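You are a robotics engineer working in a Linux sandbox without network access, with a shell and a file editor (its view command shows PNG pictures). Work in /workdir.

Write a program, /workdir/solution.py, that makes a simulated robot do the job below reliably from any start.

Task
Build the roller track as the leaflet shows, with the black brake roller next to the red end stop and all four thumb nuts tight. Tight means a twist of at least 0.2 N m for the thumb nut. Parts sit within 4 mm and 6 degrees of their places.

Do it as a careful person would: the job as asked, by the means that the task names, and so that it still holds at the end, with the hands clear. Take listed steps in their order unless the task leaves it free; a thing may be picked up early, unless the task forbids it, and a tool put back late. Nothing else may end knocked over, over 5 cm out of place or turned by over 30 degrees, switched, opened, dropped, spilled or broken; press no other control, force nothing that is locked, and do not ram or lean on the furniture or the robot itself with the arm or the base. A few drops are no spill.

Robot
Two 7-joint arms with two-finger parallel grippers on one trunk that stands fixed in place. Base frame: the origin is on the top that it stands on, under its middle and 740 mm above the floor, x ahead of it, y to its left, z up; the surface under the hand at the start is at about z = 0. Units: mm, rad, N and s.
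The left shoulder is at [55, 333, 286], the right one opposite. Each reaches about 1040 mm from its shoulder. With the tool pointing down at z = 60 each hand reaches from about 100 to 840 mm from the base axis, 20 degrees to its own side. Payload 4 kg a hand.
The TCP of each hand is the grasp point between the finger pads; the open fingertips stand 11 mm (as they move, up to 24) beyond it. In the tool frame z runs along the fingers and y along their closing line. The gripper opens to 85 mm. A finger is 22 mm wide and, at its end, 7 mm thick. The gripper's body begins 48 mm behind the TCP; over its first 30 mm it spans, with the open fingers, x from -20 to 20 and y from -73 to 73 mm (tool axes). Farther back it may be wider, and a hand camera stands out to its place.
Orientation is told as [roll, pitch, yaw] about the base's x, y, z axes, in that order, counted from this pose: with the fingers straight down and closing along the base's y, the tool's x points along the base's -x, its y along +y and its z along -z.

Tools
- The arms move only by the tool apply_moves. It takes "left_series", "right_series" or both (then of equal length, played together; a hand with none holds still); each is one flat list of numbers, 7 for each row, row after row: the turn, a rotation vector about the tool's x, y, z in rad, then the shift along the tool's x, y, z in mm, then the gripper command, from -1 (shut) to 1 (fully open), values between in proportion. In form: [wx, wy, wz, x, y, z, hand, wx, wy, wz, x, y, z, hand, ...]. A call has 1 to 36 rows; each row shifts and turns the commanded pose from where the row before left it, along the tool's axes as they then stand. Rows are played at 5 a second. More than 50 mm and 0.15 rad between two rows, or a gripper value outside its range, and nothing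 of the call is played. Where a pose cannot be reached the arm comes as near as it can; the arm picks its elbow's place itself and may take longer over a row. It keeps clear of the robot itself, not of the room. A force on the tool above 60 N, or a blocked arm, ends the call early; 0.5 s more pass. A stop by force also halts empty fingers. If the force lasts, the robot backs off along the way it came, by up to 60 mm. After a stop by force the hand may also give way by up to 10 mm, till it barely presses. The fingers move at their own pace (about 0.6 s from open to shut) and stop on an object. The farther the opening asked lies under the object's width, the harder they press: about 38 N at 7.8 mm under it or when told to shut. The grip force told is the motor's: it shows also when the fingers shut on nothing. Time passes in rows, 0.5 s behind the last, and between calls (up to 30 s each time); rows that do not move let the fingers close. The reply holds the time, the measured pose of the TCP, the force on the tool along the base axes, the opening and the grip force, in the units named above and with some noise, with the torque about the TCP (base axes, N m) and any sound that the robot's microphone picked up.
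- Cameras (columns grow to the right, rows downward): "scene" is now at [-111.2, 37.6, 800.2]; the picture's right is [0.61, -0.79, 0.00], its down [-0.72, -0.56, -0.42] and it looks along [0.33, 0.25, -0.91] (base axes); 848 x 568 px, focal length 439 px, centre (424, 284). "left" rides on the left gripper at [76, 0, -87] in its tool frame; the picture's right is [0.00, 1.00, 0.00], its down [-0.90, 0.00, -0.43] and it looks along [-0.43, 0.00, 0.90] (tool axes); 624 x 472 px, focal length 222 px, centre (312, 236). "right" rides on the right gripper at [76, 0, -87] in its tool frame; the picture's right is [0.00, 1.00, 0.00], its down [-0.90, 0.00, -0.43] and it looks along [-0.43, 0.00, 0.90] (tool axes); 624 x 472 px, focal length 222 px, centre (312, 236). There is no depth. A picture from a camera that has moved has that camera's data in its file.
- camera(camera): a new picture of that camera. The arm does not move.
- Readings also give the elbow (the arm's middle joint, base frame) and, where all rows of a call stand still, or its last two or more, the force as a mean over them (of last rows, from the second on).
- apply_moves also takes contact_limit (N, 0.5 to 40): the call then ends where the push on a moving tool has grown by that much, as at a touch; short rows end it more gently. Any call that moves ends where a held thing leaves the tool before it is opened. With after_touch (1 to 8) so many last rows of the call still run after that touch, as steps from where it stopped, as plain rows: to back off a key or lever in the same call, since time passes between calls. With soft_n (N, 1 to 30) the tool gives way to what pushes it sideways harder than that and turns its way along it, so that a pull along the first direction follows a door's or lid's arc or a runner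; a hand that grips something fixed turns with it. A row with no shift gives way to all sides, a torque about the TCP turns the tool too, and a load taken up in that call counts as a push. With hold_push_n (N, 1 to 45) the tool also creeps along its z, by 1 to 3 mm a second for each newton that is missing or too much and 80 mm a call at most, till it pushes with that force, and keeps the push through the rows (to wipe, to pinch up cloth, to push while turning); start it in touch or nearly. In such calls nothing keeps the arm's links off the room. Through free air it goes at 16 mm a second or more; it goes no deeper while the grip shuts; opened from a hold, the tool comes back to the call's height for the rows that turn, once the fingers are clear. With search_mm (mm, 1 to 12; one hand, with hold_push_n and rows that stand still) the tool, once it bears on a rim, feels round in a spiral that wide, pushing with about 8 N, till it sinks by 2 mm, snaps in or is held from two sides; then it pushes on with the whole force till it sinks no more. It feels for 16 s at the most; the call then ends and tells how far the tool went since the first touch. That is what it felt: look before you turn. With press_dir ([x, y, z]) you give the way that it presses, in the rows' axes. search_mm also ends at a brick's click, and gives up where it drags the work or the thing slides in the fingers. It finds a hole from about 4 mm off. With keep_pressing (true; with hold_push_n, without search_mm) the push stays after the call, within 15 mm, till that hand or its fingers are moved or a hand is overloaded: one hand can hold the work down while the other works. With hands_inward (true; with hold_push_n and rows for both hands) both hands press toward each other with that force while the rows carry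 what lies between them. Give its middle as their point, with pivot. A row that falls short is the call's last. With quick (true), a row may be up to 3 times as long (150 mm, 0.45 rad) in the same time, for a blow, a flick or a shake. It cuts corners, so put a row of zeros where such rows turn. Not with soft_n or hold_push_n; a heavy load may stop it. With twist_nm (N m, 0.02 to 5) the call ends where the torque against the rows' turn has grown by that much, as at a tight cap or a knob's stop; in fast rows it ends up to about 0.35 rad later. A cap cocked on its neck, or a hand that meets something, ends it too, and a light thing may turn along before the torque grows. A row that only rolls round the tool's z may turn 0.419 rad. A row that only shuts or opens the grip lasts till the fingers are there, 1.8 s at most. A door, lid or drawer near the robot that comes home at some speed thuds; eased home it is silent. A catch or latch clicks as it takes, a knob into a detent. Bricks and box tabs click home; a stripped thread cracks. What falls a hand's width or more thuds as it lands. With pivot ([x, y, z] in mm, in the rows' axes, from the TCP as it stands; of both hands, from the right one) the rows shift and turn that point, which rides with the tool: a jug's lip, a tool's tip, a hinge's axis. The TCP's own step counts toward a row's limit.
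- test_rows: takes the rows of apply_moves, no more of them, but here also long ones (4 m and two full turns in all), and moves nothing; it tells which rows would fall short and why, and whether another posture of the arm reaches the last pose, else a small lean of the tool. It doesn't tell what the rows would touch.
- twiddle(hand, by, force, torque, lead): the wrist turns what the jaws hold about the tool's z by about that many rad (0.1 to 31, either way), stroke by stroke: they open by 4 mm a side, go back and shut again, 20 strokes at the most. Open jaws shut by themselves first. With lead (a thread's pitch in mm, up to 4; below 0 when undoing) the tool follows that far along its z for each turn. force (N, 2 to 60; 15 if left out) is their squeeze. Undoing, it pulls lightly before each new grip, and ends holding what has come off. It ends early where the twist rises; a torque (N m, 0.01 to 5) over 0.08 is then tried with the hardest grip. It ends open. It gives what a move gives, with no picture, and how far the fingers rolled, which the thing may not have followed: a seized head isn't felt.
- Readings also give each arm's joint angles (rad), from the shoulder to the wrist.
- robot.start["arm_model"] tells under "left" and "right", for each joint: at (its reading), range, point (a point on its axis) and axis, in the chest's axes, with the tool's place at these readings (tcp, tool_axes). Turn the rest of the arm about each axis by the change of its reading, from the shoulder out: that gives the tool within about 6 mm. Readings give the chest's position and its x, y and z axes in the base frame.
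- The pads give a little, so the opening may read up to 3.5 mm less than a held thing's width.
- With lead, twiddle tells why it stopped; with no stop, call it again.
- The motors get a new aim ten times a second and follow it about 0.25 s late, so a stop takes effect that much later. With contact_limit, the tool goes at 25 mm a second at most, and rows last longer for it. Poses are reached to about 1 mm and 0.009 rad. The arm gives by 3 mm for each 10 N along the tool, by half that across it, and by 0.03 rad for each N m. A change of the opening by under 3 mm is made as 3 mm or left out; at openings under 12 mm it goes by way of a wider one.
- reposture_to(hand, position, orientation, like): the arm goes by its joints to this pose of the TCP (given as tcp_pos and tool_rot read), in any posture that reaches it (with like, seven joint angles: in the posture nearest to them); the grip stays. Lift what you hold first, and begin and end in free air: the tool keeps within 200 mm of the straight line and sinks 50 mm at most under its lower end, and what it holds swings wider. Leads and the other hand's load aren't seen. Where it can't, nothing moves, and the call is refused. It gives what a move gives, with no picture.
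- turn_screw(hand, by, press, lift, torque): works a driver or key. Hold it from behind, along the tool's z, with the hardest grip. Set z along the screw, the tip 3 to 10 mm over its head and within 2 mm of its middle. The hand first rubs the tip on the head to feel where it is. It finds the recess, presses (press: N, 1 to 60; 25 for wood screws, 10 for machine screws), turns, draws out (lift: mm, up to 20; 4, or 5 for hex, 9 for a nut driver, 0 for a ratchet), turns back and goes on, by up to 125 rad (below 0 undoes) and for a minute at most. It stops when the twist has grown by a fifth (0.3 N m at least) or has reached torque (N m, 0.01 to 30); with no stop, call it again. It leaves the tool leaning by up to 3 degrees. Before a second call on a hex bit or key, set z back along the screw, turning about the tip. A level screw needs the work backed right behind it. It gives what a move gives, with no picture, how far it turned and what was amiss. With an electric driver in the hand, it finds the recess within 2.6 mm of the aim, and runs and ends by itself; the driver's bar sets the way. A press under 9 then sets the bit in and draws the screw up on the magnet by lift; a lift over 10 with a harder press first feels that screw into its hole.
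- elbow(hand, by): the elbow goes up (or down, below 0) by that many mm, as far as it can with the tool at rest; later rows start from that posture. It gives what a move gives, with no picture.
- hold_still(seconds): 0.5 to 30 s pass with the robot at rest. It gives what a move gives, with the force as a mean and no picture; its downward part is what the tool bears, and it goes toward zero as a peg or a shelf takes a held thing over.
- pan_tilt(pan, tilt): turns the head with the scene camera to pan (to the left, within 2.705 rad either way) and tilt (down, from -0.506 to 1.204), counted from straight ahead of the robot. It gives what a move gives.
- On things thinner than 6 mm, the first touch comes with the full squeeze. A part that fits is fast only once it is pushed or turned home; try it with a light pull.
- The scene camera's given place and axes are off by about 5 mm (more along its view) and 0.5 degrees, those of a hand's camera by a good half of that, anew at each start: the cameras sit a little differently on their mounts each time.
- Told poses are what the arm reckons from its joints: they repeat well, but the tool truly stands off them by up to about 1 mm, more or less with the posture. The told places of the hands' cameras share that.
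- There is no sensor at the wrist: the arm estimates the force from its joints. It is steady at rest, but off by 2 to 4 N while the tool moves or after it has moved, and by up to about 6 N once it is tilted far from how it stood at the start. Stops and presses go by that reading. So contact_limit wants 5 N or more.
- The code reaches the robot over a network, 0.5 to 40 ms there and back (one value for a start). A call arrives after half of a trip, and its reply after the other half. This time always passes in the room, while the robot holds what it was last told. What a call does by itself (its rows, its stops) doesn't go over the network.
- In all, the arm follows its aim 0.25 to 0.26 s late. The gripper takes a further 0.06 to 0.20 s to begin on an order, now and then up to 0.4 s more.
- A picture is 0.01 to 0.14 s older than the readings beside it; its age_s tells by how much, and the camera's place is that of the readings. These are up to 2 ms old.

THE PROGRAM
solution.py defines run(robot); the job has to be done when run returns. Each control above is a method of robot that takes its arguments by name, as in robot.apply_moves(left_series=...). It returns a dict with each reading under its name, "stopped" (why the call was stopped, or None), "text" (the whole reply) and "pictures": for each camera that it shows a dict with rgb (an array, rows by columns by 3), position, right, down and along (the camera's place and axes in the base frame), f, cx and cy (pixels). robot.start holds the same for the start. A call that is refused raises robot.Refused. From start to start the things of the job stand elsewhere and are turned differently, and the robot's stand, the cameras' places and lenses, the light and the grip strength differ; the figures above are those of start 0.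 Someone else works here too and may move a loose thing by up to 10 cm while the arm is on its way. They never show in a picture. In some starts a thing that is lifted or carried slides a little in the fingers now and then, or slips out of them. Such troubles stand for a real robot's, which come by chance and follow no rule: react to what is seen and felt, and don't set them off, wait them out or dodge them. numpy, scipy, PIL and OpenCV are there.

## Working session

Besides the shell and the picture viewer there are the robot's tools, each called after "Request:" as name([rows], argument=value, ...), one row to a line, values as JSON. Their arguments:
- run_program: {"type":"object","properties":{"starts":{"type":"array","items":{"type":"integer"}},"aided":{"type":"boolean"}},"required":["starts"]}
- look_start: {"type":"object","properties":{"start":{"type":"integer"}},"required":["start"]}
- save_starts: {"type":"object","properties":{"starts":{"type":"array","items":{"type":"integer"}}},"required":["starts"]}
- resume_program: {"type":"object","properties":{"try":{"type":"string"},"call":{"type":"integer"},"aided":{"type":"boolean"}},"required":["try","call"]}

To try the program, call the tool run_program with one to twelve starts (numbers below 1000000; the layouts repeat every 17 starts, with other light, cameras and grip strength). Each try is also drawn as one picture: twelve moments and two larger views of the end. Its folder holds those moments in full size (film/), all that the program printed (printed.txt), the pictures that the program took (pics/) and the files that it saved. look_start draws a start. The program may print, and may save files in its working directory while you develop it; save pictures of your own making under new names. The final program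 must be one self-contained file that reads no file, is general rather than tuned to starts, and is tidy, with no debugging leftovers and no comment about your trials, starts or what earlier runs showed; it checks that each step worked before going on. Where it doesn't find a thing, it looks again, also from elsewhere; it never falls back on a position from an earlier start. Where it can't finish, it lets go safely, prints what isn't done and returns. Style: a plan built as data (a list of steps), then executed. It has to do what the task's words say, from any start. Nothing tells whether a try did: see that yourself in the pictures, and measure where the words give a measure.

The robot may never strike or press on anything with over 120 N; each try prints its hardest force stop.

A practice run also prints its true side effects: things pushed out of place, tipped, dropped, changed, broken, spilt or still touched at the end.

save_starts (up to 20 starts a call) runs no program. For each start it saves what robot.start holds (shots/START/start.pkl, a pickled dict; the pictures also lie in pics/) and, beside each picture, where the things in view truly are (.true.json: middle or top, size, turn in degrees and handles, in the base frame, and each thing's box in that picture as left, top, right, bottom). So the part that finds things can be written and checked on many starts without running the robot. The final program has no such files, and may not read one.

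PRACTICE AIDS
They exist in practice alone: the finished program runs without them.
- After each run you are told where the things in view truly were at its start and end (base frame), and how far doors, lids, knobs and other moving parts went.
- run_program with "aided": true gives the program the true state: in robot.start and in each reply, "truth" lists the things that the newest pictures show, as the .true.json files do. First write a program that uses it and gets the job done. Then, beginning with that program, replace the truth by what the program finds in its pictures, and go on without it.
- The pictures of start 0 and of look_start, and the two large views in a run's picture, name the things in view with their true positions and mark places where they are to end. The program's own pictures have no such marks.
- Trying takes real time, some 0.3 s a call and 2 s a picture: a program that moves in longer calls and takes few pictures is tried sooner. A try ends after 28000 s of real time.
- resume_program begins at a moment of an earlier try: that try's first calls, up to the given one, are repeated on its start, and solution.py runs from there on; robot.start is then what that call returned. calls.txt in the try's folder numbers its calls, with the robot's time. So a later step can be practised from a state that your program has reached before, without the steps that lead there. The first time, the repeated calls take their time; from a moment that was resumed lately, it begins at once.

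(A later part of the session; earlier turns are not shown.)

```bash
cd /workdir && cat src/60_job.py | sed -n '420,810p'
```

```text
    def sweeps(self, part, lying, _):
        """Ways to push a nut out from between the ends of the bars. The hand leans away from the nearer stud."""
        x, y, _ = apply(inverse(self.frame), lying[:3, 3])
        behind = max(x - 30, SLOTS[5] + 25) if x > 0 else min(x + 30, SLOTS[0] - 28)
        tips = self.frame @ nudge([behind, 0.8 * np.clip(y, -48, 48), 10, y / 130, 0, 0])
        goal = pose(self.frame[:3, 0] * (np.sign(x) * (BAR_END + 30) - behind)) @ lying
        moves = []
        for arm, yaw in product(self.arms, (0, np.pi)):
            grip = inverse(lying) @ tips @ tool_pose(0, 0, finger_tip(0), yaw)
            tools = np.array([lying, goal, lifted(part, lying), lifted(part, goal)]) @ grip
            cost = 2 + effort(arm, self.room, tools, hand_spheres(30)).max() + self.distance_cost(arm, tools)[0]
            moves += [Move(cost, arm, part, lying, goal, grip, sweep=True)] * int(np.isfinite(cost))
        return moves

    def choose(self, pieces, goal):
        """The best move that the robot can make with any of the pieces. What lies on the frame comes first."""
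        for usual in (self.moves, self.relays):
            moves = []
            for piece in pieces:
                part = piece.part
                kinds = [self.rightings if part.tipped else self.exchanges if part.upright else usual]
                if self.in_pocket(part, piece.pose):
                    kinds = [self.sweeps] + kinds * (part is NUT)
                bonus = 3 * piece.quality + 5 * self.on_frame(piece.pose, part.half[0])
                moves += [replace(move, cost=move.cost - bonus)
                          for ways in kinds for move in ways(part, piece.pose, goal)]
            for move in sorted(moves, key=lambda move: move.cost)[:30]:
                self.use(move.arm)
                pick, put = (lifted(move.part, placed) @ move.grip for placed in (move.lying, move.goal))
                if move.arm.can_pass([pick, move.lying @ move.grip, pick, put, move.goal @ move.grip]) and (
                        move.taking is None or self.other(move.arm).can_pass([move.goal @ move.taking], later=True)):
                    self.move = move
                    return move
        return None

    # ------------------------------------------------------------ handling parts

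    def approach(self, part, goal):
        """Bring a hand over a part, and measure the part from there."""
        pictures, fresh = self.pictures(part), None
        for _ in range(40):
            view = fresh or next(pictures, None)
            if view is None:
                break
            pieces = self.find(part, view)
            if view is fresh:
                pieces = [piece for piece in pieces if piece.is_at(move.lying)] or pieces
            move = self.choose(pieces, goal)
            if move is None:
                fresh = None
                continue
            arm, kind = move.arm, move.part
            over = above(move.lying @ move.grip, kind.opening)
            for older in self.views:
                older.outdated.append(move.lying)
            measured = view is fresh and apart(view.tool, over) < 25 and angle_between(view.tool, over) < 0.3
            arm.opening = kind.opening
            if arm.parked or not measured:
                self.travel(arm, over)
            if measured:
                return move
            fresh = self.look(arm, part in self.upset or self.on_frame(move.lying, kind.half[0]))
        raise Trouble(f"no {part.name} found within reach")

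    def sidestep(self, part, lying):
        """How far the fingers keep off a roller's middle, to pass a close neighbour."""
        if part not in ROLLERS:
            return 0.0
        pieces = [piece for kind in ROLLERS for piece in self.find(kind, self.views[0])]
        others = [apply(inverse(lying), piece.pose[:3, 3]) for piece in pieces]
        return -1.6 * np.sign(sum(np.sign(y) for x, y, _ in others if abs(x) < 60 and 20 < abs(y) < 41))

    def pick(self, move):
        """Grip a part, and see where along it the fingers have closed."""
        arm, part = move.arm, move.part
        grip = move.lying @ flat_pose(0, self.sidestep(part, move.lying), 0) @ move.grip
        arm.settle(raised(grip, part.half[2] - part.tip_level + 12), 0.9 if part in ROLLERS else 1.8)
        arm.reach_down(grip[2, 3])
        arm.grip(0)
        if not arm.holds(part):
            raise Trouble(f"the fingers did not get the {part.name}")
        along, _, up = apply(move.grip @ inverse(arm.tool), move.lying[:3, 3])
        arm.load = part, inverse(move.grip) @ flat_pose(along, 0, up)
        if part.tipped:    # down here its outline is lost in the hand's shadow
            return
        self.measure_load(arm, arm.look(), [1.5, 0.4, 0.3, 0.002, 0.004, 0.003], min(part.half[0], 110))
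        if apart(arm.tool @ arm.load[1], move.lying) > 15:
            self.release(arm, part.opening)
            raise Trouble(f"the {part.name} no longer lies where it was seen")

    @staticmethod
    def measure_load(arm, view, spread=(1.0, 0.4, 1.5, 0.003, 0.02, 0.003), reach=45):
        """Update how the part sits in the fingers. A large slide or turn needs clear evidence."""
        part, hold = arm.load
        expected = view.tool @ hold
        best, share = fit(view, part.model, expected, spread, (5, 3, 2, 2))
        guesses = [] if NUT in (part, part.upright) else [slid(view, part, expected, reach)]
        if share < 0.5:
            guesses += [expected @ nudge([slide, 0, drop, 0, tilt, 0])
                        for slide, drop, tilt in product((0, -8, 8), (0, -6), (0, -0.15, 0.15))]
        for guess in guesses:
            placed, other = fit(view, part.model, guess, [4, 0.4, 3, 0.003, 0.05, 0.003], (10, 6, 3, 2))
            if other > share + 0.12 or np.linalg.norm((guess - expected)[:3, 3]) > 8 and other > share + 0.02:
                best, share = placed, other
        if share < 0.3:
            raise Trouble(f"the {part.name} is not in the fingers as it should be")
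        arm.load = part, inverse(view.tool) @ best

    def insert(self, step, move):
        """Carry the part over its seat, measure both in one picture, and set it in."""
        arm, part = move.arm, step.part
        turned = inverse(self.frame @ flat_pose(*step.seat)) @ move.goal
        outward = self.frame[:3, 1] * np.sign(step.seat[1]) * (part is RAIL)
        hover = pose(-24 * outward) @ lifted(part, move.goal) @ flat_pose(22 * (part is NUT), 0, 0)
        lead = (STUD_TOP if part in (RAIL, NUT) else BAR_TOP) + part.half[2] + 7 - step.seat[2]
        ends = np.outer((-1, 1), [{RAIL: STUD_X, NUT: 0}.get(part, BAR_Y), 0, 0]) - UP * part.half[2]
        for _ in range(3):
            if self.on_frame(arm.tool) and arm.is_caught():
                return
            self.travel(arm, hover @ inverse(arm.load[1]))
            view = arm.look()
            self.measure_load(arm, view)
            hold = arm.load[1]
            seat = self.seat_in(view, step, [(part.body, view.tool @ hold)]) @ turned @ inverse(hold)
            if np.isinf(effort(arm, self.room, seat[None], hand_spheres(part.opening))[0]):
                break
            arm.settle(raised(seat, lead), 0.6, apply(hold, ends))
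            arm.sink(seat[2, 3])
            if part is RAIL and arm.tool[2, 3] < seat[2, 3] + 8:
                arm.jiggle()
            if not arm.holds(part):
                break
            if arm.tool[2, 3] < seat[2, 3] + (3.5 if part in (RAIL, NUT) else 7) and apart(arm.tool, seat) < 4:
                return
        if not (arm.holds(part) and self.on_frame(arm.tool) and arm.is_caught()):
            raise Trouble(f"the {part.name} did not go into its seat")

    def hand_over(self, move):
        """Pass a fallen part to the other hand, which gets it upright, and lay it down again."""
        giver, taker, part = move.arm, self.other(move.arm), move.part
        self.travel(giver, move.goal @ inverse(giver.load[1]))
        self.measure_load(giver, giver.look())
        grip = giver.tool @ giver.load[1] @ move.taking
        taker.opening = part.upright.opening + 12
        self.travel(taker, grip @ STAND_OFF)
        if not taker.ease(grip):
            taker.grip(0)
        leaving = giver if taker.holds(part.upright) else taker
        taker.load = part.upright, inverse(move.taking) @ ON_SIDE
        leaving.load = None
        leaving.grip(part.opening if leaving is giver else part.upright.opening + 12)
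        self.arm = self.other(leaving)
        leaving.line(leaving.aim @ STAND_OFF)
        self.recover()

    def sweep(self, move):
        """Push a nut out of the frame with shut fingers, and look."""
        arm, start = move.arm, move.lying @ move.grip
        self.travel(arm, above(start, 0))
        arm.grip(0)
        arm.settle(raised(start, 62), 1.2)
        arm.lower(start[2, 3])
        arm.press(between(arm.aim, move.goal @ inverse(move.lying) @ arm.aim, 5.0))
        arm.line(raised(arm.aim, 65))
        return self.release(arm, move.part.opening)

    def set_down(self, arm, spot):
        """Lay the part on the table."""
        self.travel(arm, lifted(arm.load[0], spot) @ inverse(arm.load[1]))
        with suppress(Trouble):
            self.measure_load(arm, arm.look())
        arm.ease(raised(spot, -2) @ inverse(arm.load[1]))

    def release(self, arm, opening, in_depth=False):
        """Let go, rise and look at the place."""
        arm.load = None
        arm.grip(opening)
        arm.line(above(arm.aim, opening), 20)
        return self.look(arm, in_depth)

    def recover(self):
        """After trouble: empty the hand with care, and see how things stand."""
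        arm = self.arm
        if arm is None or arm.parked:
            return
        with suppress(Trouble):
            self.use(arm)
        if arm.load is not None and arm.holds(arm.load[0]):
            part, hold = arm.load
            placed = arm.aim @ hold
            yaws = heading(placed) + np.array([0, -0.8, 0.8, 1.6])
            spots = list(islice(self.free_spots(part, placed[:3, 3], yaws), 400))
            costs = [effort(arm, self.room, [spot, lifted(part, spot)] @ inverse(hold), arm.spheres).max()
                     + row_count(arm.polar_now(), arm.polar([spot] @ inverse(hold))[0]) / 30 for spot in spots]
            for index in np.argsort(costs)[:np.isfinite(costs).sum()][:15:5]:
                with suppress(Trouble, self.robot.Refused):
                    self.set_down(arm, spots[index])
                    break
            if arm.holds(part):
                arm.ease(raised(arm.aim, part.half[2] - (arm.aim @ hold)[2, 3] - 2))
        self.release(arm, max(arm.width + 7, 34))

    # ------------------------------------------------------------ the plan's actions

    def survey(self, _):
        """Find the frame, the wall and the leaflet."""
        if self.views:
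            pan, tilt = self.robot.start["head pan, tilt"]
            self.robot.pan_tilt(pan=pan + 0.35 * (-1) ** len(self.views), tilt=min(tilt, 1.1))
            self.look_from_head()
        else:
            for view in [arm.first_view for arm in self.arms] + [View(self.robot.start["pictures"]["scene"])]:
                self.keep(view)
        score, frame = search_frame(self.views)
        if score < 0.4:
            raise Trouble("the frame is not in view")
        self.room.find_wall(frame)
        self.frame = flat_pose(*frame[:3, 3], heading(self.room.wall) - ACROSS)
        behind = TABLE.inside(self.frame @ flat_pose(0, 195, 0), 400, 135)
        score, self.room.leaflet = search_leaflet(self.views, TABLE, behind, self.frame, heading(self.room.wall))
        if score < 0.45:
            raise Trouble("the leaflet is not in view")

    def calibrate(self, _):
        """Let each hand see the frame from several sides; that measures the frame and the hand's camera."""
        tops = apply(self.frame, np.vstack(FRAME_TOPS))
        views = {}
        for arm in reversed(self.arms):
            self.use(arm)
            arm.opening, arm.mount, views[arm] = 85, MOUNT, []
            for spin in sorted((0.9, 2.4, 3.9, 5.4), reverse=bool(arm.polar_now()[3] > np.pi)):
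                cost, tool = self.viewpoint(arm, tops, 150, (spin - 0.3, spin, spin + 0.3))
                if cost < 7:
                    self.travel(arm, tool)
                    views[arm].append(arm.look())
        frame, doubt = self.frame, 20.0
        for arm in sorted(self.arms, key=lambda arm: np.linalg.norm(arm.shoulder - frame[:3, 3])):
            shifts = (0, -9, 9, -18, 18) if doubt > 1 else (0,)    # one edge of a slot can pass for the other
            results = [calibrate(views[arm], frame @ flat_pose(shift, 0, 0), doubt) for shift in shifts]
            error, measured, share = max(results, key=lambda result: result[2])
            if share < 0.45:
                raise Trouble("the frame was not seen well")
            arm.mount = MOUNT @ error
            for view in views[arm]:
                view.camera = view.tool @ arm.mount
                del view.free
            frame, doubt = levelled(measured), 0.7
        views = sum(views.values(), [])
        self.frame = frame if stop_end_votes(views, frame) > 0 else frame @ flat_pose(0, 0, 0, np.pi)
        leaflet = self.room.leaflet
        window = Window(*leaflet[:2, 3], 300, 300, 2.5)
        score, place = search_leaflet(views, window, window.inside(leaflet, 40, 40), frame, heading(leaflet))
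        self.room.leaflet = place if score > 0.6 else leaflet
        for view in views:
            self.room.note(view)
        self.views.appendleft(views[-1])

    def fit(self, step):
        """Take a part to its seat, by way of a spot on the table if no hand reaches both."""
        part, goal = step.part, self.frame @ flat_pose(*step.seat)
        for _ in range(6):
            move = self.approach(part, goal)
            if move.sweep:
                self.sweep(move)
                continue
            placed = self.seated(step, self.views[0]) if overlap(part, move.lying, goal) else None
            if placed is None:
                self.pick(move)
                if move.taking is not None:
                    self.hand_over(move)
                    continue
                if move.relay:
                    self.set_down(move.arm, move.goal)
                    self.release(move.arm, move.part.opening)
                    continue
                self.insert(step, move)
                placed = self.seated(step, self.release(move.arm, part.opening, part is RAIL))
            if placed is not None:
                self.fitted[step] = placed
                return
            break
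        raise Trouble(f"the {part.name} is not in its seat")

    def wrenches(self, stud):
        """For each hand and lean, the ranges of yaws in which it can turn a nut, each with its worth."""
        backs = grid((-7, 0, 7), np.array([-1, 1]) * (NUT.opening / 2 + 15), [finger_tip(NUT.opening) - 6])
        for arm, lean in product(self.arms, (0, -0.3, 0.3, -0.42, 0.42)):
            grip = NUT.grip(0, lean)
            room_for_elbow = self.room.to_wall(np.array([arm.shoulder, (arm.shoulder + stud) / 2])).min()
            half = np.clip((room_for_elbow - 140) / 130, 1.2, 2.4)
            yaws = np.arctan2(*(stud - arm.shoulder)[1::-1]) + np.pi + np.arange(-half, half + 0.01, 0.1)
            tools = np.array([flat_pose(*stud, yaw) @ grip for yaw in yaws])
            free = (arm.leeway(tools) > 0.05) & (self.room.clearance(tools, hand_spheres(NUT.opening)) > 12)
            x, y, _ = ride(inverse(self.frame) @ tools, backs).T
            past_stop = ((np.abs(x - SLOTS[5]) > STOP.half[1] + 3) | (np.abs(y) > STOP.half[0] + 3)).all(0)
            worth = (0.3 if lean else 1) * (1.5 if arm is self.arm else 1)
            for usable, share in ((free & past_stop, 1), (free, 0.05)):    # open fingers can brush the end stop
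                for low, high in stretches(yaws, usable):
                    if high - low > 0.55:
                        yield share * worth * (high - low), Wrench(arm, stud, lean, low, high)

    def tighten(self, step):
        """Run a nut down and on past its seat, until the pads slip and the wrist feels it resist."""
        stud = apply(self.frame, [*step.seat[:2], NUT_TIGHT + 0.5])
        _, wrench = max(self.wrenches(stud), key=lambda way: way[0], default=(0, None))
        if wrench is None:
            raise Trouble("no hand can turn this nut")
        arm = wrench.arm
        self.use(arm)
        arm.opening = NUT.opening
        over = above(wrench.tool(wrench.yaw), NUT.opening)
        if apart(arm.aim, over) > 8 or angle_between(arm.aim, over) > 0.1:
            self.travel(arm, over)
            self.look(arm)
        nut = self.seated(step, self.views[0])
        if nut is None:
            fitting = next(other for other in PLAN if other.seat == step.seat)
            self.fitted.pop(fitting, None)
            self.turned[step.seat] = 0.0
            self.fit(fitting)
            raise Trouble("the nut had left its stud")
        wrench.put_on(nut)
        for _ in range(4):    # the thread may take only after some turns
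            goal = max(THREAD + OVERRUN, self.turned[step.seat] + 2 * np.pi)
            while self.turned[step.seat] < goal:
                self.turned[step.seat] += wrench.turn(goal + 0.3 - self.turned[step.seat])
            tight = wrench.meets_resistance()
            if tight:
                break
        wrench.turn(1.5)    # a stop by twist eases back a little, so a plain stroke comes last
        if self.seated(step, self.release(arm, NUT.opening)) is None or not tight:
            raise Trouble("the nut is not tight")

    def inspect(self, _):
        """See that all parts are still in their seats."""
        unseen = list(self.fitted)
        for target in (None, *unseen):
            if target is None:
                view = self.look_at(self.frame[:3, 3], 120, 190)
            elif target in unseen:
                view = self.look_at(self.fitted[target][:3, 3], 40, 150)
            else:
                continue
            unseen = [step for step in unseen if view is None or self.seated(step, view) is None]
        if unseen:
            raise Trouble("not confirmed: " + ", ".join(step.text for step in unseen))

    def leave(self):
        for arm in sorted(self.arms, key=lambda arm: arm is not self.arm):
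            with suppress(Trouble):
                self.park(arm)

    def carry_out(self, step):
        """Try a step several times. Returns whether it is done."""
        for attempt in range(1 if step.action == "inspect" else ATTEMPTS):
            self.attempt, self.move = attempt, None
            try:
                getattr(self, step.action)(step)
                return True
            except (Trouble, self.robot.Refused) as trouble:
                print(f"{step.text}: {trouble}")
                self.upset.add(step.part)
                self.failed += [self.move] if self.move else []
            with suppress(Trouble, self.robot.Refused):
                self.recover()
        return False


def overlap(part, a, b):
    """Whether two poses of a part can only be the same piece."""
    along, across = np.abs(apply(inverse(b), a[:3, 3])[:2])
    return along < 1.2 * part.half[0] and across < part.half[1] + 6


def stretches(values, chosen):
    """The first and the last value of each unbroken run of chosen ones."""
    changes = np.flatnonzero(np.diff(np.concatenate([[0], chosen, [0]])))
    return zip(values[changes[::2]], values[changes[1::2] - 1])


def run(robot):
    job = Job(robot)
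    left_to_do = list(PLAN)
    while left_to_do and job.carry_out(left_to_do[0]):
        left_to_do.pop(0)
    if job.frame is not None:
        job.leave()
    print("Not done: " + "; ".join(step.text for step in left_to_do) if left_to_do else "The track is built.")
```

```bash
cd /workdir && cat src/20_view.py src/40_fit.py
```

```text
# ---------------------------------------------------------------- pictures

HUES = {"blue": (-1, 0, 1), "not_blue": (1, 0, -1), "yellow": (1, 0, -1), "red": (1, -1, 0)}


def ramp(value, low, high):
    return np.clip((value - low) / (high - low), 0, 1)


class View:
    """A picture with its camera's pose and with colour maps that take the green mat as reference."""

    def __init__(self, picture, tcp=None, width=None, mount=MOUNT):
        """A hand's picture comes with the TCP's position, the opening and the camera's true mount."""
        axes = Rotation.from_matrix(np.stack([picture[name] for name in ("right", "down", "along")], 1))
        self.camera, self.tool, self.width = pose(picture["position"], axes.as_matrix()), None, width
        if tcp is not None:
            self.tool = pose(tcp, axes.as_matrix() @ MOUNT[:3, :3].T)
            self.camera = self.tool @ mount
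        self.focal = picture["f"]
        self.centre = np.array([picture["cx"], picture["cy"]]) - 0.5
        self.rgb = np.asarray(picture["rgb"], np.float32)
        self.shape = self.rgb.shape[:2]
        self.sights = [self]  # with any picture from beside it that adds depth
        self.found = {}       # part: where it lies in this picture
        self.outdated = []    # places that a later picture has shown

    def project(self, points, camera=None):
        local = apply(inverse(self.camera if camera is None else camera), points)
        return self.centre + self.focal * local[..., :2] / np.maximum(local[..., 2:], 1e-3)

    def on_level(self, pixels, z):
        plane = (np.asarray(pixels, float) - self.centre) / self.focal
        ray = np.concatenate([plane, np.ones_like(plane[..., :1])], -1) @ self.camera[:3, :3].T
        return self.camera[:3, 3] + ray * (z - self.camera[2, 3]) / np.minimum(ray[..., 2:], -1e-3)

    @staticmethod
    def sample(image, pixels):
        """Bilinear values at an array (rows, columns, 2) of pixels; zero outside the picture."""
        pixels = np.clip(pixels, -9, 9999).astype(np.float32)
        return cv2.remap(image, pixels[..., 0], pixels[..., 1], cv2.INTER_LINEAR)

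    def values(self, image, points):
        return self.sample(image, self.project(points)[None])[0]

    @cached_property
    def smooth(self):
        return cv2.GaussianBlur(self.rgb, (0, 0), 0.7)

    @cached_property
    def tones(self):
        """Logarithmic redness, blueness and brightness; all three are zero on the mat."""
        log = np.log(self.smooth + 4)
        tones = np.stack([log[..., 0] - log[..., 1], log[..., 2] - log[..., 1], log[..., 1]], -1)
        few = tones[::3, ::3].reshape(-1, 3)
        mat = np.array([-0.29, -0.12, 4.7])
        for spread in ([0.13, 0.13, 1.0], [0.06, 0.06, 0.8], [0.05, 0.05, 0.7]):
            near = (np.abs(few - mat) < spread).all(1)
            if near.sum() > 200:
                mat = np.median(few[near], 0)
        return np.moveaxis(tones - mat.astype(np.float32), -1, 0)

    @cached_property
    def free(self):
        """One where the gripper does not hide the scene."""
        free = np.ones(self.shape, np.float32)
        if self.tool is not None:
            for solid in gripper_solids(self.width):
                hull = cv2.convexHull(self.project(apply(self.tool, solid)).astype(np.float32))
                cv2.fillConvexPoly(free, np.round(hull).astype(np.int32), 0)
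        return free

    @cached_property
    def mat(self):
        red, blue, light = self.tones
        return ramp(np.hypot(red, blue), 0.19, 0.11) * ramp(light, -1.6, -1.2)

    @cached_property
    def neutral(self):
        red, blue, _ = self.tones
        return ramp(np.hypot(red - 0.24, blue - 0.16), 0.21, 0.12)

    @cached_property
    def metal(self):
        return self.neutral * ramp(self.tones[2], -0.7, -0.4)

    @cached_property
    def black(self):
        return self.neutral * ramp(self.tones[2], -0.15, -0.5)

    @cached_property
    def yellow(self):
        red, blue, _ = self.tones
        return ramp(blue, -0.2, -0.5) * ramp(red, 0.85, 0.65) * ramp(red, 0.1, 0.25)

    @cached_property
    def red(self):
        return ramp(self.tones[0], 0.6, 0.9)

    @cached_property
    def blue(self):
        return ramp(self.tones[1], 0.33, 0.5) * ramp(self.tones[0], 0.3, 0.15)

    @cached_property
    def nut(self):
        return self.neutral * ramp(self.tones[2], 0.5, 0.1)

    @cached_property
    def dark(self):
        """All of a nut: its shaded faces take on the mat's hue."""
        return np.maximum(self.black, ramp(self.tones[2], -0.85, -1.15) * (1 - self.red) * (1 - self.blue))

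    @cached_property
    def brass(self):
        """Small spots only: wood has much the same hue."""
        red, blue, light = self.tones
        brass = ramp(blue - 0.3 * ramp(light, 0.3, 0.7), 0.02, -0.2) * ramp(red, 0.15, 0.3)
        return brass * (cv2.dilate(cv2.erode(brass, np.ones((23, 23))), np.ones((27, 27))) < 0.4)

    def colour(self, name):
        return 1 - getattr(self, name[4:]) if name.startswith("not_") else getattr(self, name)

    @staticmethod
    def contrast(name, inside, outside):
        """Strength of an edge of that colour. Strong colours go by hue alone, which shadows don't mislead."""
        if name not in HUES:
            return np.linalg.norm(inside - outside, axis=-1)
        return np.maximum((inside - outside) @ HUES[name], 0)


# ---------------------------------------------------------------- fitting outlines

def hulls_of(view, solids, placed, camera=None):
    """For each convex solid in front of the camera: its outline's corners in the model and in pixels."""
    to_camera = inverse(view.camera if camera is None else camera) @ placed
    for solid in solids:
        if apply(to_camera, solid)[:, 2].min() > 15:
            pixels = view.project(apply(placed, solid), camera)
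            order = cv2.convexHull(pixels.astype(np.float32), returnPoints=False)[:, 0]
            yield solid[order], pixels[order]


def silhouette(view, things, grow=0):
    """Mask of (solids, pose) pairs."""
    mask = np.zeros(view.shape, np.float32)
    for solids, placed in things:
        for _, pixels in hulls_of(view, solids, placed):
            cv2.fillConvexPoly(mask, np.round(np.clip(pixels, -9999, 9999) * 8).astype(np.int32), 1, shift=3)
    return cv2.dilate(mask, np.ones((2 * grow + 1,) * 2, np.uint8)) if grow else mask


def outline(view, solids, placed, clear, spacing=3.0):
    """Points along the visible outline of a model, with their outward normals in the picture."""
    hulls = list(hulls_of(view, solids, placed))
    points, normals, owners = [np.zeros((0, 3))], [np.zeros((0, 2))], [np.zeros(0, int)]
    for index, (corners, pixels) in enumerate(hulls):
        sides = np.roll(pixels, -1, 0) - pixels
        lengths = np.hypot(*sides.T) + 1e-9
        marks = np.concatenate([[0], np.cumsum(lengths)])
        at = np.arange(spacing / 2, marks[-1], max(spacing, marks[-1] / 600))
        side = np.searchsorted(marks, at) - 1
        share = ((at - marks[side]) / lengths[side])[:, None]
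        points.append(corners[side] * (1 - share) + np.roll(corners, -1, 0)[side] * share)
        normals.append(sides[side, ::-1] * [1, -1] / lengths[side, None])
        owners.append(np.full(len(at), index))
    points, normals, owners = map(np.concatenate, (points, normals, owners))
    if not len(points):
        return points, normals
    at = view.project(apply(placed, points))
    keep = view.sample(clear, at[None])[0] > 0.99
    keep &= (at > 4).all(1) & (at < np.array(view.shape[::-1]) - 5).all(1)
    for index, (_, pixels) in enumerate(hulls):
        sides = np.roll(pixels, -1, 0) - pixels
        outward = sides[:, ::-1] * [1, -1] / (np.hypot(*sides.T)[:, None] + 1e-9)
        covered = ((at + normals) @ outward.T - (pixels * outward).sum(1)).max(1) < 0
        keep &= ~covered | (owners == index)
    return points[keep], normals[keep]


class Edges:
    """Where the outline of a model was met in one picture."""

    def __init__(self, view, solids, placed, colour, reach, hidden=None):
        clear = view.free if hidden is None else view.free * (1 - hidden)
        clear = cv2.erode(clear, np.ones((5, 5), np.uint8))
        points, normals = outline(view, solids, placed, clear)
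        self.view, self.expected = view, len(points)
        self.points, self.normals, self.targets = points, normals, normals
        if not len(points):
            return
        steps = np.arange(-reach - 2.5, reach + 2.6, 0.5)
        pixels = view.project(apply(placed, points))
        lines = pixels[:, None] + steps[None, :, None] * normals[:, None]
        tint = view.sample(view.smooth, lines)
        slope = view.contrast(colour, tint[:, 4:-6], tint[:, 6:-4])
        member, shown = view.sample(view.colour(colour), lines), view.sample(clear, lines)
        inside, outside = member[:, 1:-9], member[:, 9:-1]
        score = np.sqrt(slope) * inside * (1 - outside * (0.6 if colour == "metal" else 1.0)) * shown[:, 5:-5]
        score *= 1 - 0.4 * (steps[5:-5] / reach) ** 2
        rows, best = np.arange(len(points)), score.argmax(1)
        good = score[rows, best] > 0.9
        last = slope.shape[1] - 2
        for _ in range(2):
            best = np.clip(best, 1, last)
            best = best + np.stack([slope[rows, best + k] for k in (-1, 0, 1)]).argmax(0) - 1
        best = np.clip(best, 1, last)
        left, middle, right = (slope[rows, best + k] for k in (-1, 0, 1))
        fine = np.clip(0.5 * (left - right) / np.minimum(left - 2 * middle + right, -1e-6), -1, 1)
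        found = pixels + (steps[5:-5][best] + 0.5 * fine)[:, None] * normals
        self.points, self.normals, self.targets = points[good], normals[good], found[good]

    def misfit(self, placed, camera=None):
        return ((self.view.project(apply(placed, self.points), camera) - self.targets) * self.normals).sum(1)

    def hits(self, placed, camera=None):
        return int((np.abs(self.misfit(placed, camera)) < 1.0).sum())


def solve(misfit, spread, start, scale, worth=150):
    """Robust least squares for parameters that are expected within spread of zero.

    Neighbouring edge points share their errors, so all together count as worth points at most."""
    x = np.array(start, float) / spread
    for _ in range(5):
        residual = misfit(x * spread)
        slopes = np.stack([misfit((x + 1e-3 * unit) * spread) - residual for unit in np.eye(len(x))], 1) / 1e-3
        weight = worth / max(worth, len(residual)) / (1 + (residual / scale) ** 2) ** 1.5
        x -= np.linalg.solve((slopes.T * weight) @ slopes + np.eye(len(x)), slopes.T @ (weight * residual) + x)
    return x * spread


def fit(view, model, guess, spread, reaches=(8, 5, 3, 2), hidden=()):
    """Refine a pose. spread: six expected errors in the model's axes; hidden: (solids, pose) in the way.

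    Returns the pose, and the share of its visible outline that the pictures bear out."""
    spread = np.maximum(spread, 1e-5)
    layers = [(sight, silhouette(sight, hidden, 1), *layer)
              for sight in view.sights for layer in model(apply(inverse(guess), sight.camera[:3, 3]))]
    step, edges = np.zeros(6), []
    for reach in reaches:
        placed = guess @ nudge(step)
        edges = [Edges(sight, solids, placed, colour, reach, np.maximum(covered, silhouette(sight, [(before, placed)])))
                 for sight, covered, colour, solids, before in layers]
        step = solve(lambda x: np.concatenate([e.misfit(guess @ nudge(x)) for e in edges]), spread, step, reach / 3)
    placed = guess @ nudge(step)
    return placed, sum(e.hits(placed) for e in edges) / (8 + sum(e.expected for e in edges))


def slid(view, part, placed, reach):
    """Slide a long part along itself to where its shape covers the most of its colour, with the least beside it."""
    colour = view.colour(part.colour)
    inside, beside = (colour - 0.5) * view.free, colour * view.free

    def score(moved):
        _, solids, before = part.model(apply(inverse(moved), view.camera[:3, 3]))[0]
        shape = silhouette(view, [(solids, moved)])
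        flanks = silhouette(view, [(solids, moved @ flat_pose(0, side * part.half[1], 0)) for side in (-0.5, 0.5)])
        return np.vdot(shape > silhouette(view, [(before, moved)]), inside) - np.vdot(flanks > shape, beside)

    poses = [placed @ flat_pose(shift, 0, 0) for shift in sorted(np.arange(-reach, reach + 1, 3.0), key=abs)]
    scores = np.array([score(moved) for moved in poses])
    return poses[np.argmax(scores > scores.max() - 0.005 * abs(scores.max()) - 1)]


def filling(view, part, placed, hidden=()):
    """How much of the part's visible shape has its colour."""
    filled, area = 0.0, 3.0
    for sight in view.sights:
        shape = silhouette(sight, [(part.solids, placed)]) * sight.free * (1 - silhouette(sight, hidden))
        colour = sight.colour(part.colour)
        if NUT in (part, part.upright):
            colour = colour - 3 * sight.brass if part is UPSIDE_DOWN else np.maximum(colour, sight.brass)
        filled, area = filled + (shape * colour).sum(), area + shape.sum()
    return float(filled / area)


def stop_end_votes(views, frame):
    """Above zero if the narrow last tooth is at the frame's +x end."""
    votes = 0.0
    for view in views:
        slope = np.hypot(*[np.linalg.norm(np.gradient(view.smooth, axis=k), axis=2) for k in (0, 1)])
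        for x, sign in ((109.8, 1), (-130.2, 1), (-109.8, -1), (130.2, -1)):
            for y in (-BAR_Y, BAR_Y):
                points = apply(frame, grid(x + np.arange(-1.5, 1.6, 0.5), y + np.arange(-6, 7, 2), [BAR_TOP]))
                if view.values(view.free, points).min() > 0.9:
                    votes += sign * (np.log(2 + view.values(slope, points).reshape(7, 7).mean(1).max()) - 2)
    return votes


def calibrate(views, frame, doubt):
    """Find the error of a hand camera's mount together with the frame's pose, which is doubt mm off."""
    spread = np.array([4, 4, 7, 0.006, 0.006, 0.006, doubt, doubt, 0.3, 1e-4, 1e-4, doubt / 200]
                      + [0.3, 0.3, 0.3, 7e-4, 7e-4, 7e-4] * len(views))
    start = [view.camera for view in views]
    x, edges = np.zeros(len(spread)), []

    def cameras(x):
        return [camera @ nudge(x[:6]) @ nudge(x[12 + 6 * i:18 + 6 * i]) for i, camera in enumerate(start)]

    def misfit(x):
        placed = frame @ nudge(x[6:12])
        return np.concatenate([e.misfit(placed, camera) for e, camera in zip(edges, cameras(x))])

    for reach in (10, 8, 5, 3, 2, 2):
        edges = [Edges(view, FRAME_TOPS, frame @ nudge(x[6:12]), "metal", reach) for view in views]
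        x = solve(misfit, spread, x, reach / 3, 200 * len(views))
        for view, camera in zip(views, cameras(x)):
            view.camera = camera
    share = (np.abs(misfit(x)) < 1).sum() / max(1, sum(e.expected for e in edges))
    for view, camera in zip(views, start):
        view.camera = camera
    return nudge(x[:6]), frame @ nudge(x[6:12]), share
```

```bash
cd /workdir && cat src/30_search.py src/50_arm.py
```

```text
# ---------------------------------------------------------------- coarse search in plan

class Window:
    """A rectangle of the table, cut into cells; rows are x and columns y."""

    def __init__(self, x, y, half_x, half_y, cell=4.0):
        self.cell = cell
        self.xs, self.ys = np.arange(x - half_x, x + half_x, cell), np.arange(y - half_y, y + half_y, cell)
        self.points = grid(self.xs, self.ys, [0]).reshape(len(self.xs), len(self.ys), 3)

    def show(self, view, image, z):
        """The image as seen from above on the level z."""
        return view.sample(image * view.free, view.project(self.points + UP * z))

    def values(self, cells, points):
        index = np.round((points[..., :2] - self.points[0, 0, :2]) / self.cell).astype(int)
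        return cells[np.clip(index[..., 0], 0, len(self.xs) - 1), np.clip(index[..., 1], 0, len(self.ys) - 1)]

    def inside(self, placed, half_x, half_y):
        local = np.abs(apply(inverse(placed), self.points))
        return (local[..., 0] < half_x) & (local[..., 1] < half_y)

    def pale(self, views, z):
        """One where the views show something pale, minus one where they show the mat."""
        seen = sum(self.show(view, np.ones(view.shape, np.float32), z) for view in views)
        return sum(self.show(view, view.metal - view.mat, z) for view in views) / np.maximum(seen, 1)

    def best_places(self, cells, pattern, yaws, count=1, spacing=30.0, allowed=True):
        """Slide and turn a pattern, a list of (points, weight), over a map. Returns (score, pose) pairs."""
        reach = int(max(np.hypot(*points[:, :2].T).max() for points, _ in pattern) / self.cell) + 2
        best = np.full(cells.shape, -9.0, np.float32)
        best_yaw = np.zeros_like(best)
        for yaw in yaws:
            kernel = np.zeros((2 * reach + 1,) * 2, np.float32)
            for points, weight in pattern:
                index = np.round(apply(flat_pose(0, 0, 0, yaw), points)[:, :2] / self.cell).astype(int) + reach
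                np.add.at(kernel, tuple(index.T), weight / len(points))
            score = cv2.filter2D(cells, -1, kernel, borderType=cv2.BORDER_CONSTANT)
            best_yaw[score > best] = yaw
            best = np.maximum(best, score)
        best, places = np.where(allowed, best, -9), []
        for _ in range(count):
            i, j = np.unravel_index(best.argmax(), best.shape)
            places.append((float(best[i, j]), flat_pose(self.xs[i], self.ys[j], 0, float(best_yaw[i, j]))))
            best[self.inside(places[-1][1], *np.broadcast_to(spacing, 2))] = -9
        return places


TABLE = Window(350, 100, 550, 1000)


def search_frame(views):
    along = np.arange(-165, 166, 3)
    bars = grid(along, (-75, -69, -63, 63, 69, 75), [0])
    beside = np.vstack([grid(along, (-96, -90, 90, 96), [0]), grid(along[14:-14], (-44, -38, 38, 44), [0]),
                        grid((-190, -184, 184, 190), np.arange(-78, 79, 3), [0])])
    pattern = [(bars, 0.5), (beside, -0.5)]
    return TABLE.best_places(TABLE.pale(views, BAR_TOP), pattern, np.radians(np.arange(0, 180, 2)))[0]


def search_leaflet(views, window, allowed, frame, back):
    """The score and the pose of the middle of the leaflet's lower edge. back: bearing of the wall."""
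    along = np.arange(-205, 206, 4)
    pattern = [(grid((4, 10, 16, 30), along, [0]), 0.4), (grid((-16, -10, -4), along, [0]), -0.4),
               (grid((4, 10), (-202, -196, -190, 190, 196, 202), [0]), 0.1),
               (grid((0, 6), (-232, -226, -220, 220, 226, 232), [0]), -0.1)]
    pale = window.pale(views, 0) * ~window.inside(frame, 180, 88)
    return window.best_places(pale, pattern, back + np.radians(np.arange(-30, 31, 2)), allowed=allowed)[0]


def search_nuts(view):
    """Likely places of nuts as (score, pose): they show as a brass spot within a grey ring."""
    _, _, stats, centres = cv2.connectedComponentsWithStats((view.brass * view.free > 0.4).astype(np.uint8))
    tops = view.on_level(centres[1:][stats[1:, cv2.CC_STAT_AREA] >= 4], 2 * NUT.half[2])
    grey = view.nut * view.free
    places = [(view.values(grey, top + rod(10.5, 0, 0, 2)).mean(), flat_pose(*top[:2], NUT.half[2])) for top in tops]
    return sorted(places, key=lambda place: -place[0])[:8]


def search_fallen_nuts(view, level):
    """Likely places of nuts in any position as (score, pose): dark patches of the right size, by the mat."""
    places = []
    brush = cv2.getStructuringElement(cv2.MORPH_ELLIPSE, [int(7 * view.focal / view.camera[2, 3]) | 1] * 2)
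    for core, dark in product((view.brass, 0), (view.dark, view.black, view.black * (view.tones[2] < -0.8))):
        patches = (np.maximum(dark, core) * view.free > 0.5).astype(np.uint8)
        _, _, stats, centres = cv2.connectedComponentsWithStats(cv2.morphologyEx(patches, cv2.MORPH_OPEN, brush))
        middles = view.on_level(centres[1:], level)
        scale = view.focal / apply(inverse(view.camera), middles)[:, 2]
        areas, spans = stats[1:, cv2.CC_STAT_AREA] / scale ** 2, stats[1:, 2:4].max(1) / scale
        for middle in middles[(areas > 250) & (areas < 1100) & (spans < 48)]:
            if all(apart(pose(middle), place) > 8 for _, place in places):
                ring = middle + rod(25, 0, 0, 2)
                places.append((view.values(view.mat + 0.5 * view.metal, ring).mean(), pose(middle)))
    return places


def search_part(view, part, window, allowed):
    """Likely places of a long part as (score, pose), the best first. allowed: the cells where it may lie."""
    level = part.levels[0]
    colour = window.show(view, view.colour(part.colour), level)
    cells = np.where(allowed, colour / np.maximum(colour + window.show(view, view.mat, level), 0.8), 0)
    length, width, _ = part.half
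    along, across = np.arange(-length + 4, length - 3, 2.0), np.linspace(-0.6, 0.6, 5) * width
    ends = np.outer((-1, 1), length + np.array([14, 19])).ravel()
    sides = np.outer((-1, 1), width + np.array([6] if part in ROLLERS else [13, 17])).ravel()
    pattern = [(grid(along, across, [0]), 1.0), (grid(ends, across, [0]), -0.4), (grid(along, sides, [0]), -0.6)]
    yaws = np.arange(0, np.pi, min(0.1, 6 / length))
    places = window.best_places(cells.astype(np.float32), pattern, yaws, 8, (1.6 * length, width + 10))
    return [(score, raised(place, level)) for score, place in places]


# ---------------------------------------------------------------- arms

def between(a, b, step=40.0, angle=0.13):
    """Poses along the straight way from a to b, without a."""
    spin = turn_vector(a[:3, :3].T @ b[:3, :3])
    shift = b[:3, 3] - a[:3, 3]
    count = int(max(1, np.ceil(np.linalg.norm(shift) / step), np.ceil(np.linalg.norm(spin) / angle)))
    return [pose(a[:3, 3] + shift * k / count, a[:3, :3] @ turn(spin * k / count)) for k in range(1, count + 1)]


def row_count(a, b):
    """How many rows lead from one polar place to another; see Arm.polar."""
    radius, bearing, z, spin, roll, pitch = np.moveaxis(b - a, -1, 0)
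    shift = np.sqrt(radius ** 2 + (bearing * np.maximum(a[..., 0], b[..., 0])) ** 2 + z ** 2)
    return np.maximum(shift / 45, np.sqrt((bearing + spin) ** 2 + roll ** 2 + pitch ** 2) / 0.135)


def polar_line(a, b, density=1.0):
    return np.linspace(a, b, int(np.ceil(row_count(a, b) * density + 1e-6)) + 1)[1:]


class Arm:
    """One arm: its commanded pose, its readings and its camera."""

    def __init__(self, robot, name, readings):
        self.robot, self.name, self.readings = robot, name, readings
        self.side = 1 if name == "left" else -1
        axis = np.array([*robot.start["arm_model"][name]["point"][0][:2], 0.0])
        self.shoulder = axis + robot.start["chest position"]
        self.aim, self.opening, self.mount = self.tool, 85.0, MOUNT
        self.first_view = View(robot.start["pictures"][name], self.reading("tcp_pos"), self.width)
        self.load = None      # (part, its pose in the tool's axes)
        self.parked = False

    def reading(self, key):
        return self.readings[f"{self.name}_{key}"]

    @property
    def tool(self):
        rotation = Rotation.from_euler("xyz", self.reading("tool_rot")).as_matrix()
        return pose(self.reading("tcp_pos"), rotation @ TOOL_DOWN)

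    @property
    def width(self):
        return self.reading("width")

    @property
    def spheres(self):
        if self.load is None:
            return hand_spheres(self.opening)
        return loaded_spheres(*self.load)

    @property
    def is_wound_up(self):
        return np.abs(self.reading("joint angles"))[[0, 2, 4]].max() > 2.3

    def holds(self, part):
        return abs(self.width - part.held_width) < 3.5 and self.reading("finger_force") > 8

    def series(self, poses, start, openings=None):
        rows = []
        for goal, opening in zip(poses, openings or [self.opening] * len(poses)):
            step = inverse(start) @ goal
            rows += [*turn_vector(step[:3, :3]), *step[:3, 3], np.clip(opening / 42.5 - 1, -1, 1)]
            start = goal
        return {f"{self.name}_series": [float(value) for value in rows]}

    def play(self, poses, openings=None, **options):
        """Pass through the poses, one a row. Returns why the arm stopped early, if it did."""
        for first in range(0, len(poses), 36):
            rows = slice(first, first + 36)
            series = self.series(poses[rows], self.aim, openings and openings[rows])
            self.readings.update(self.robot.apply_moves(**series, **options))
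            self.aim, last = self.tool, poses[rows][-1]
            if self.readings["stopped"]:
                return self.readings["stopped"]
            if "out of reach" in self.readings["text"]:
                if np.linalg.norm((self.aim - last)[:3, 3]) > 15 or angle_between(self.aim, last) > 0.1:
                    return "out of reach"
            elif "hold_push_n" not in options:
                self.aim = last
        return None

    def follow(self, poses):
        """Move through free air."""
        stopped = self.play(poses)
        if stopped:
            raise Trouble(stopped)

    def line(self, goal, step=30.0):
        self.follow(between(self.aim, goal, step))

    def ease(self, goal):
        """Move gently, until the hand meets something."""
        return self.play(between(self.aim, goal, 5.0), contact_limit=12)

    def lower(self, z):
        return self.ease(raised(self.aim, z - self.tool[2, 3]))

    def is_caught(self):
        """Pull the load up gently, to feel whether something holds it."""
        return bool(self.ease(raised(self.aim, 12)))

    def sink(self, z):
        """Lower the load to a height; where it meets a rim, press and feel round for the way in."""
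        self.lower(z - 2)
        for search in ({}, {"search_mm": 4}):
            if self.tool[2, 3] > z + 3 and self.holds(self.load[0]):
                self.press([self.aim] * 4, **search)

    def press(self, poses, **options):
        self.play(poses, hold_push_n=8, press_dir=(-self.aim[2, :3]).tolist(), **options)

    def jiggle(self):
        """Press a long load down and sway it a little, so that neither end stays hung up."""
        sways = [(0, 0), (2, 0), (0, 0.012), (-2, 0), (0, -0.012), (0, 0)]
        self.press([self.aim @ flat_pose(0, shift, 0, yaw) for shift, yaw in sways for _ in range(2)])

    def reach_down(self, z):
        """Lower the open fingers to a height. Where they wedge beside a neighbour, they spread to make room."""
        for _ in range(3):
            self.lower(z)
            if self.tool[2, 3] < z + 3:
                return
            self.play([self.aim] * 2, [self.opening + 6, self.opening])
        raise Trouble("the fingers came down on something")

    def grip(self, opening):
        self.opening = opening
        self.play([self.aim])

    def settle(self, goal, near, points=((-20, 0, 20), (20, 0, 20))):
        """Go to a pose in free air until points that ride on the tool are near enough in plan."""
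        self.line(goal)
        for attempt in range(7):
            off = np.linalg.norm((apply(self.tool, points) - apply(goal, points))[:, :2], axis=1).max()
            if off < near * (1 + attempt / 6):
                return
            target = self.aim @ inverse(self.tool) @ goal    # the joints only answer to steps of some size
            self.follow(between(self.aim, target @ nudge([0, 0, -3, 0.015, 0.015, 0.025])) + [target] * 2)
        if off > 3:
            raise Trouble("the hand did not come to its place")

    def look(self):
        picture = self.robot.camera(camera=self.name)["pictures"][self.name]
        return View(picture, self.reading("tcp_pos"), self.width, self.mount)

    def sees(self, tools, points):
        """For each tool pose, the share of the points that the hand's camera would show."""
        view = self.first_view
        local = ride(np.linalg.inv(tools @ self.mount), points)
        return view.sample(view.free, view.project(local, np.eye(4))).mean(1)

    # Around its shoulder the hand is placed by radius, bearing, height, yaw from the bearing, and two tilts.
    def polar(self, tools):
        x, y = (tools[:, :2, 3] - self.shoulder[:2]).T
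        bearing, yaw = np.arctan2(y, x), tool_yaw(tools)
        tilt = turn_vector(Rotation.from_rotvec(np.outer(-yaw, UP)).as_matrix() @ tools[:, :3, :3] @ TOOL_DOWN)
        return np.column_stack([np.hypot(x, y), bearing, tools[:, 2, 3], (yaw - bearing) % (2 * np.pi), tilt[:, :2]])

    def polar_now(self):
        place = self.polar(self.aim[None])[0]
        by_wrist = np.pi - self.side * self.reading("joint angles")[6]
        place[3] = by_wrist + wrap(place[3] - by_wrist)
        return place

    def from_polar(self, places):
        radius, bearing, z, spin, roll, pitch = np.asarray(places, float).T
        rotation = Rotation.from_rotvec(np.outer(bearing + spin, UP)) \
            * Rotation.from_rotvec(np.column_stack([roll, pitch, 0 * z]))
        tools = np.tile(np.eye(4), (len(z), 1, 1))
        tools[:, :3, :3] = rotation.as_matrix() @ TOOL_DOWN
        tools[:, :2, 3] = self.shoulder[:2] + np.column_stack([np.cos(bearing), np.sin(bearing)]) * radius[:, None]
        tools[:, 2, 3] = z
        return tools

    def unwind(self):
        """Bring the joints back to their usual posture, high over the table."""
        self.play(between(self.aim, raised(self.aim, max(0, 380 - self.aim[2, 3]))))
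        bearing = self.polar_now()[1]
        tool = self.from_polar([[380, bearing, 400, np.pi, 0, 0]])[0]
        self.readings.update(self.robot.reposture_to(
            hand=self.name, position=tool[:3, 3].tolist(), orientation=[0.0, 0.0, float(tool_yaw(tool))],
            like=[float(-self.side * bearing), 0.3, 0.0, 1.3, 0.0, 1.5, 0.0]))
        self.aim = self.tool

    def leeway(self, tools):
        """How far each pose lies within the arm's range: one or more is comfortable, below zero is out."""
        wrist = tools[:, :3, 3] - WRIST * tools[:, :3, 2] - self.shoulder
        to_other_arm = np.hypot(wrist[:, 0], wrist[:, 1] + 2 * self.shoulder[1])
        reach, bearing = np.linalg.norm(wrist, axis=1), np.arctan2(wrist[:, 1], wrist[:, 0])
        spin = (tool_yaw(tools) - bearing) % (2 * np.pi)
        upright = np.arctan2(np.hypot(*wrist[:, :2].T), wrist[:, 2]) - np.arccos(np.minimum(
            (UPPER_ARM ** 2 + reach ** 2 - FOREARM ** 2) / (2 * UPPER_ARM * reach), 1))
        return np.min([np.maximum(upright / 0.2, 0.1), (reach - 256) / 60, (724 - reach) / 60,
                       (np.hypot(*wrist[:, :2].T) - 160) / 60, (to_other_arm - 175) / 70,
                       (np.pi - 0.2 - np.abs(spin - np.pi)) / 0.6, (2.7 - np.abs(bearing)) / 0.3], 0)

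    def can_pass(self, poses, later=False):
        """Ask the robot whether the hand can go through these poses; later, the other arm will be elsewhere."""
        places = np.vstack([self.polar_now(), self.polar(np.array(poses))])
        way = np.vstack([polar_line(a, b, 0.3) for a, b in zip(places, places[1:])])[:36]
        try:
            text = self.robot.test_rows(**self.series(self.from_polar(way), self.aim))["text"]
        except self.robot.Refused:
            return True
        return "fall short" not in text or later and "the other arm" in text


class Wrench:
    """A hand that turns a nut clockwise, stroke by stroke, within a range of yaws."""

    def __init__(self, arm, centre, lean, low, high):
        self.arm, self.centre, self.lean = arm, centre, lean
        self.low, self.span, self.middle = low, high - low, (low + high) / 2
        self.yaw = np.clip(self.middle + wrap(tool_yaw(arm.aim) - self.middle), low, high)

    def tool(self, yaw):
        return flat_pose(*self.centre, yaw) @ NUT.grip(0, self.lean)

    def roll(self, start, end, fast=True):
        step = 0.4 if fast and not self.lean else 0.14
        return [self.tool(yaw) for yaw in np.linspace(start, end, int(abs(end - start) / step) + 2)]

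    def put_on(self, nut):
        self.centre = np.array([*nut[:2, 3], self.centre[2]])
        self.arm.settle(raised(self.tool(self.yaw), 24), 1.0)
        self.arm.reach_down(self.tool(self.yaw)[2, 3])
        self.arm.aim = self.arm.tool

    def take_hold(self, angle):
        """Open, turn back far enough for a stroke of up to that angle, and shut. Returns where the stroke ends."""
        arm, angle = self.arm, min(angle, self.span)
        start = self.yaw if self.yaw - self.low > min(angle, 1.5) else self.middle + angle / 2
        back = self.roll(self.yaw, start)
        arm.opening = NUT.opening
        arm.follow([arm.aim] + between(arm.aim, back[0]) + back[1:])
        if apart(arm.tool, back[-1]) > 6:
            raise Trouble("the fingers caught on something")
        arm.aim = arm.tool    # letting go shifts the hand a little, so each grip starts from the measured pose
        onto = between(arm.aim, back[-1])
        stopped = arm.play(onto + onto[-1:], [NUT.opening] * len(onto) + [0])
        if stopped or not arm.holds(NUT):
            raise Trouble(stopped or "the fingers did not get the nut")
        arm.opening, self.yaw = 0, start
        return max(self.low, start - angle)

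    def turn(self, angle):
        """One stroke of up to that angle. Returns how far the fingers went."""
        end = self.take_hold(angle)
        self.arm.follow(self.roll(self.yaw, end)[1:])
        angle, self.yaw = self.yaw - end, end
        return angle

    def meets_resistance(self):
        """Whether the nut resists with nearly all the twist that the pads can give. The wrist errs, so strokes vote."""
        stops = misses = 0
        while stops < 3 and misses < 2:
            end = self.take_hold(1.2)
            twist = max(0.2, 0.05 + 0.009 * self.arm.reading("finger_force"))
            stopped = self.arm.play(self.roll(self.yaw, end, fast=False)[1:], twist_nm=twist)
            if stopped and "torque grew" not in stopped:
                raise Trouble(stopped)
            self.yaw = end + wrap(tool_yaw(self.arm.tool) - end)
            stops, misses = stops + bool(stopped), misses + (not stopped)
        return misses < 2


# ---------------------------------------------------------------- ways and grips

def loaded_spheres(part, hold):
    load = np.column_stack([apply(hold, part.spheres[:, :3]), part.spheres[:, 3]])
    return np.vstack([hand_spheres(part.held_width), load])


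def effort(arm, room, tools, spheres):
    """Cost of each pose: zero where it is easy, infinite where it is out of reach or touches something tall."""
    leeway, gap = arm.leeway(tools), room.clearance(tools, spheres)
    gap[(ride(tools, BODY[:, :3])[..., 2] - BODY[:, 3]).min(1) < 12] = 0    # it would come too near the table
    cost = ramp(leeway, 1, 0) ** 2 + 2 * ramp(gap, 40, 0) ** 2
    return np.where((leeway > 0) & (gap > 4), cost, np.inf)


def over_frame(arm, frame, places):
    """For each pair of polar places, the share of the way between them that leads over the frame or close by it."""
    shares = np.linspace(0.05, 0.95, 10)[:, None, None, None]
    radius, bearing = np.moveaxis(places[:, None, :2] * (1 - shares) + places[:, :2] * shares, -1, 0)
    points = arm.shoulder + radius[..., None] * np.stack([np.cos(bearing), np.sin(bearing), 0 * bearing], -1)
    x, y, _ = np.moveaxis(np.abs(apply(inverse(frame), points)), -1, 0)
    return ramp(outside(x - BAR_END, y - BAR_Y - 10), 70, 10).mean(0)


def route(arm, room, frame, start, goal):
    """Poses along a short, low way between two polar places that keeps clear of everything tall.

    A nut goes round the frame where it can: it would be hard to get out from between the rollers."""
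    with_nut = arm.load is not None and arm.load[0] is NUT
    ends, spheres = np.array([start, goal]), arm.spheres
    gaps, leeway = room.clearance(arm.from_polar(ends), spheres), arm.leeway(arm.from_polar(ends)).min()

    def allowed(places):
        tools = arm.from_polar(places)
        needed = np.minimum((gaps + 6 * row_count(places[:, None], ends)).min(1), 30) - 2
        return (room.clearance(tools, spheres) > needed) & (arm.leeway(tools) > min(leeway, 0) - 0.05)

    random = np.random.default_rng(0)
    for count in (400, 800) if with_nut else (0, 80, 400):
        vias = start + random.random((count, 6)) * (goal - start)
        vias += random.normal(size=(count, 6)) * [80, 0.25, 0, 0.6, 0, 0]
        vias[::3, 0] = random.uniform(165, 300, len(vias[::3]))
        vias[:, 2] += random.exponential(count / 4, count) * (random.random(count) < 0.5)
        vias = vias[(np.abs(vias[:, 3] - np.pi) < np.pi) & (vias[:, 2] < 430)]
        nodes = np.vstack([ends, vias[allowed(vias)]]) if count else ends
        extra_height = (nodes[:, None, 2] + nodes[:, 2] - ends[:, 2].sum()).clip(0)
        costs = row_count(nodes[:, None], nodes) + 1.5 + extra_height / 60
        if with_nut:
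            costs += 6 * row_count(nodes[:, None], nodes) * over_frame(arm, frame, nodes) + extra_height / 3
        clear = set()
        for _ in range(4 * count + 1):
            lengths, after = dijkstra(costs, indices=1, return_predecessors=True)
            if np.isinf(lengths[0]):
                break
            legs = [(0, after[0])]
            while legs[-1][1] != 1:
                legs.append((legs[-1][1], after[legs[-1][1]]))
            for i, j in set(legs) - clear:
                if allowed(polar_line(nodes[i], nodes[j], 2)).all():
                    clear.add((i, j))
                else:
                    costs[i, j] = costs[j, i] = np.inf
            if clear.issuperset(legs):
                return list(arm.from_polar(np.vstack([polar_line(nodes[i], nodes[j]) for i, j in legs])))
    raise Trouble("no clear way for the arm")
```

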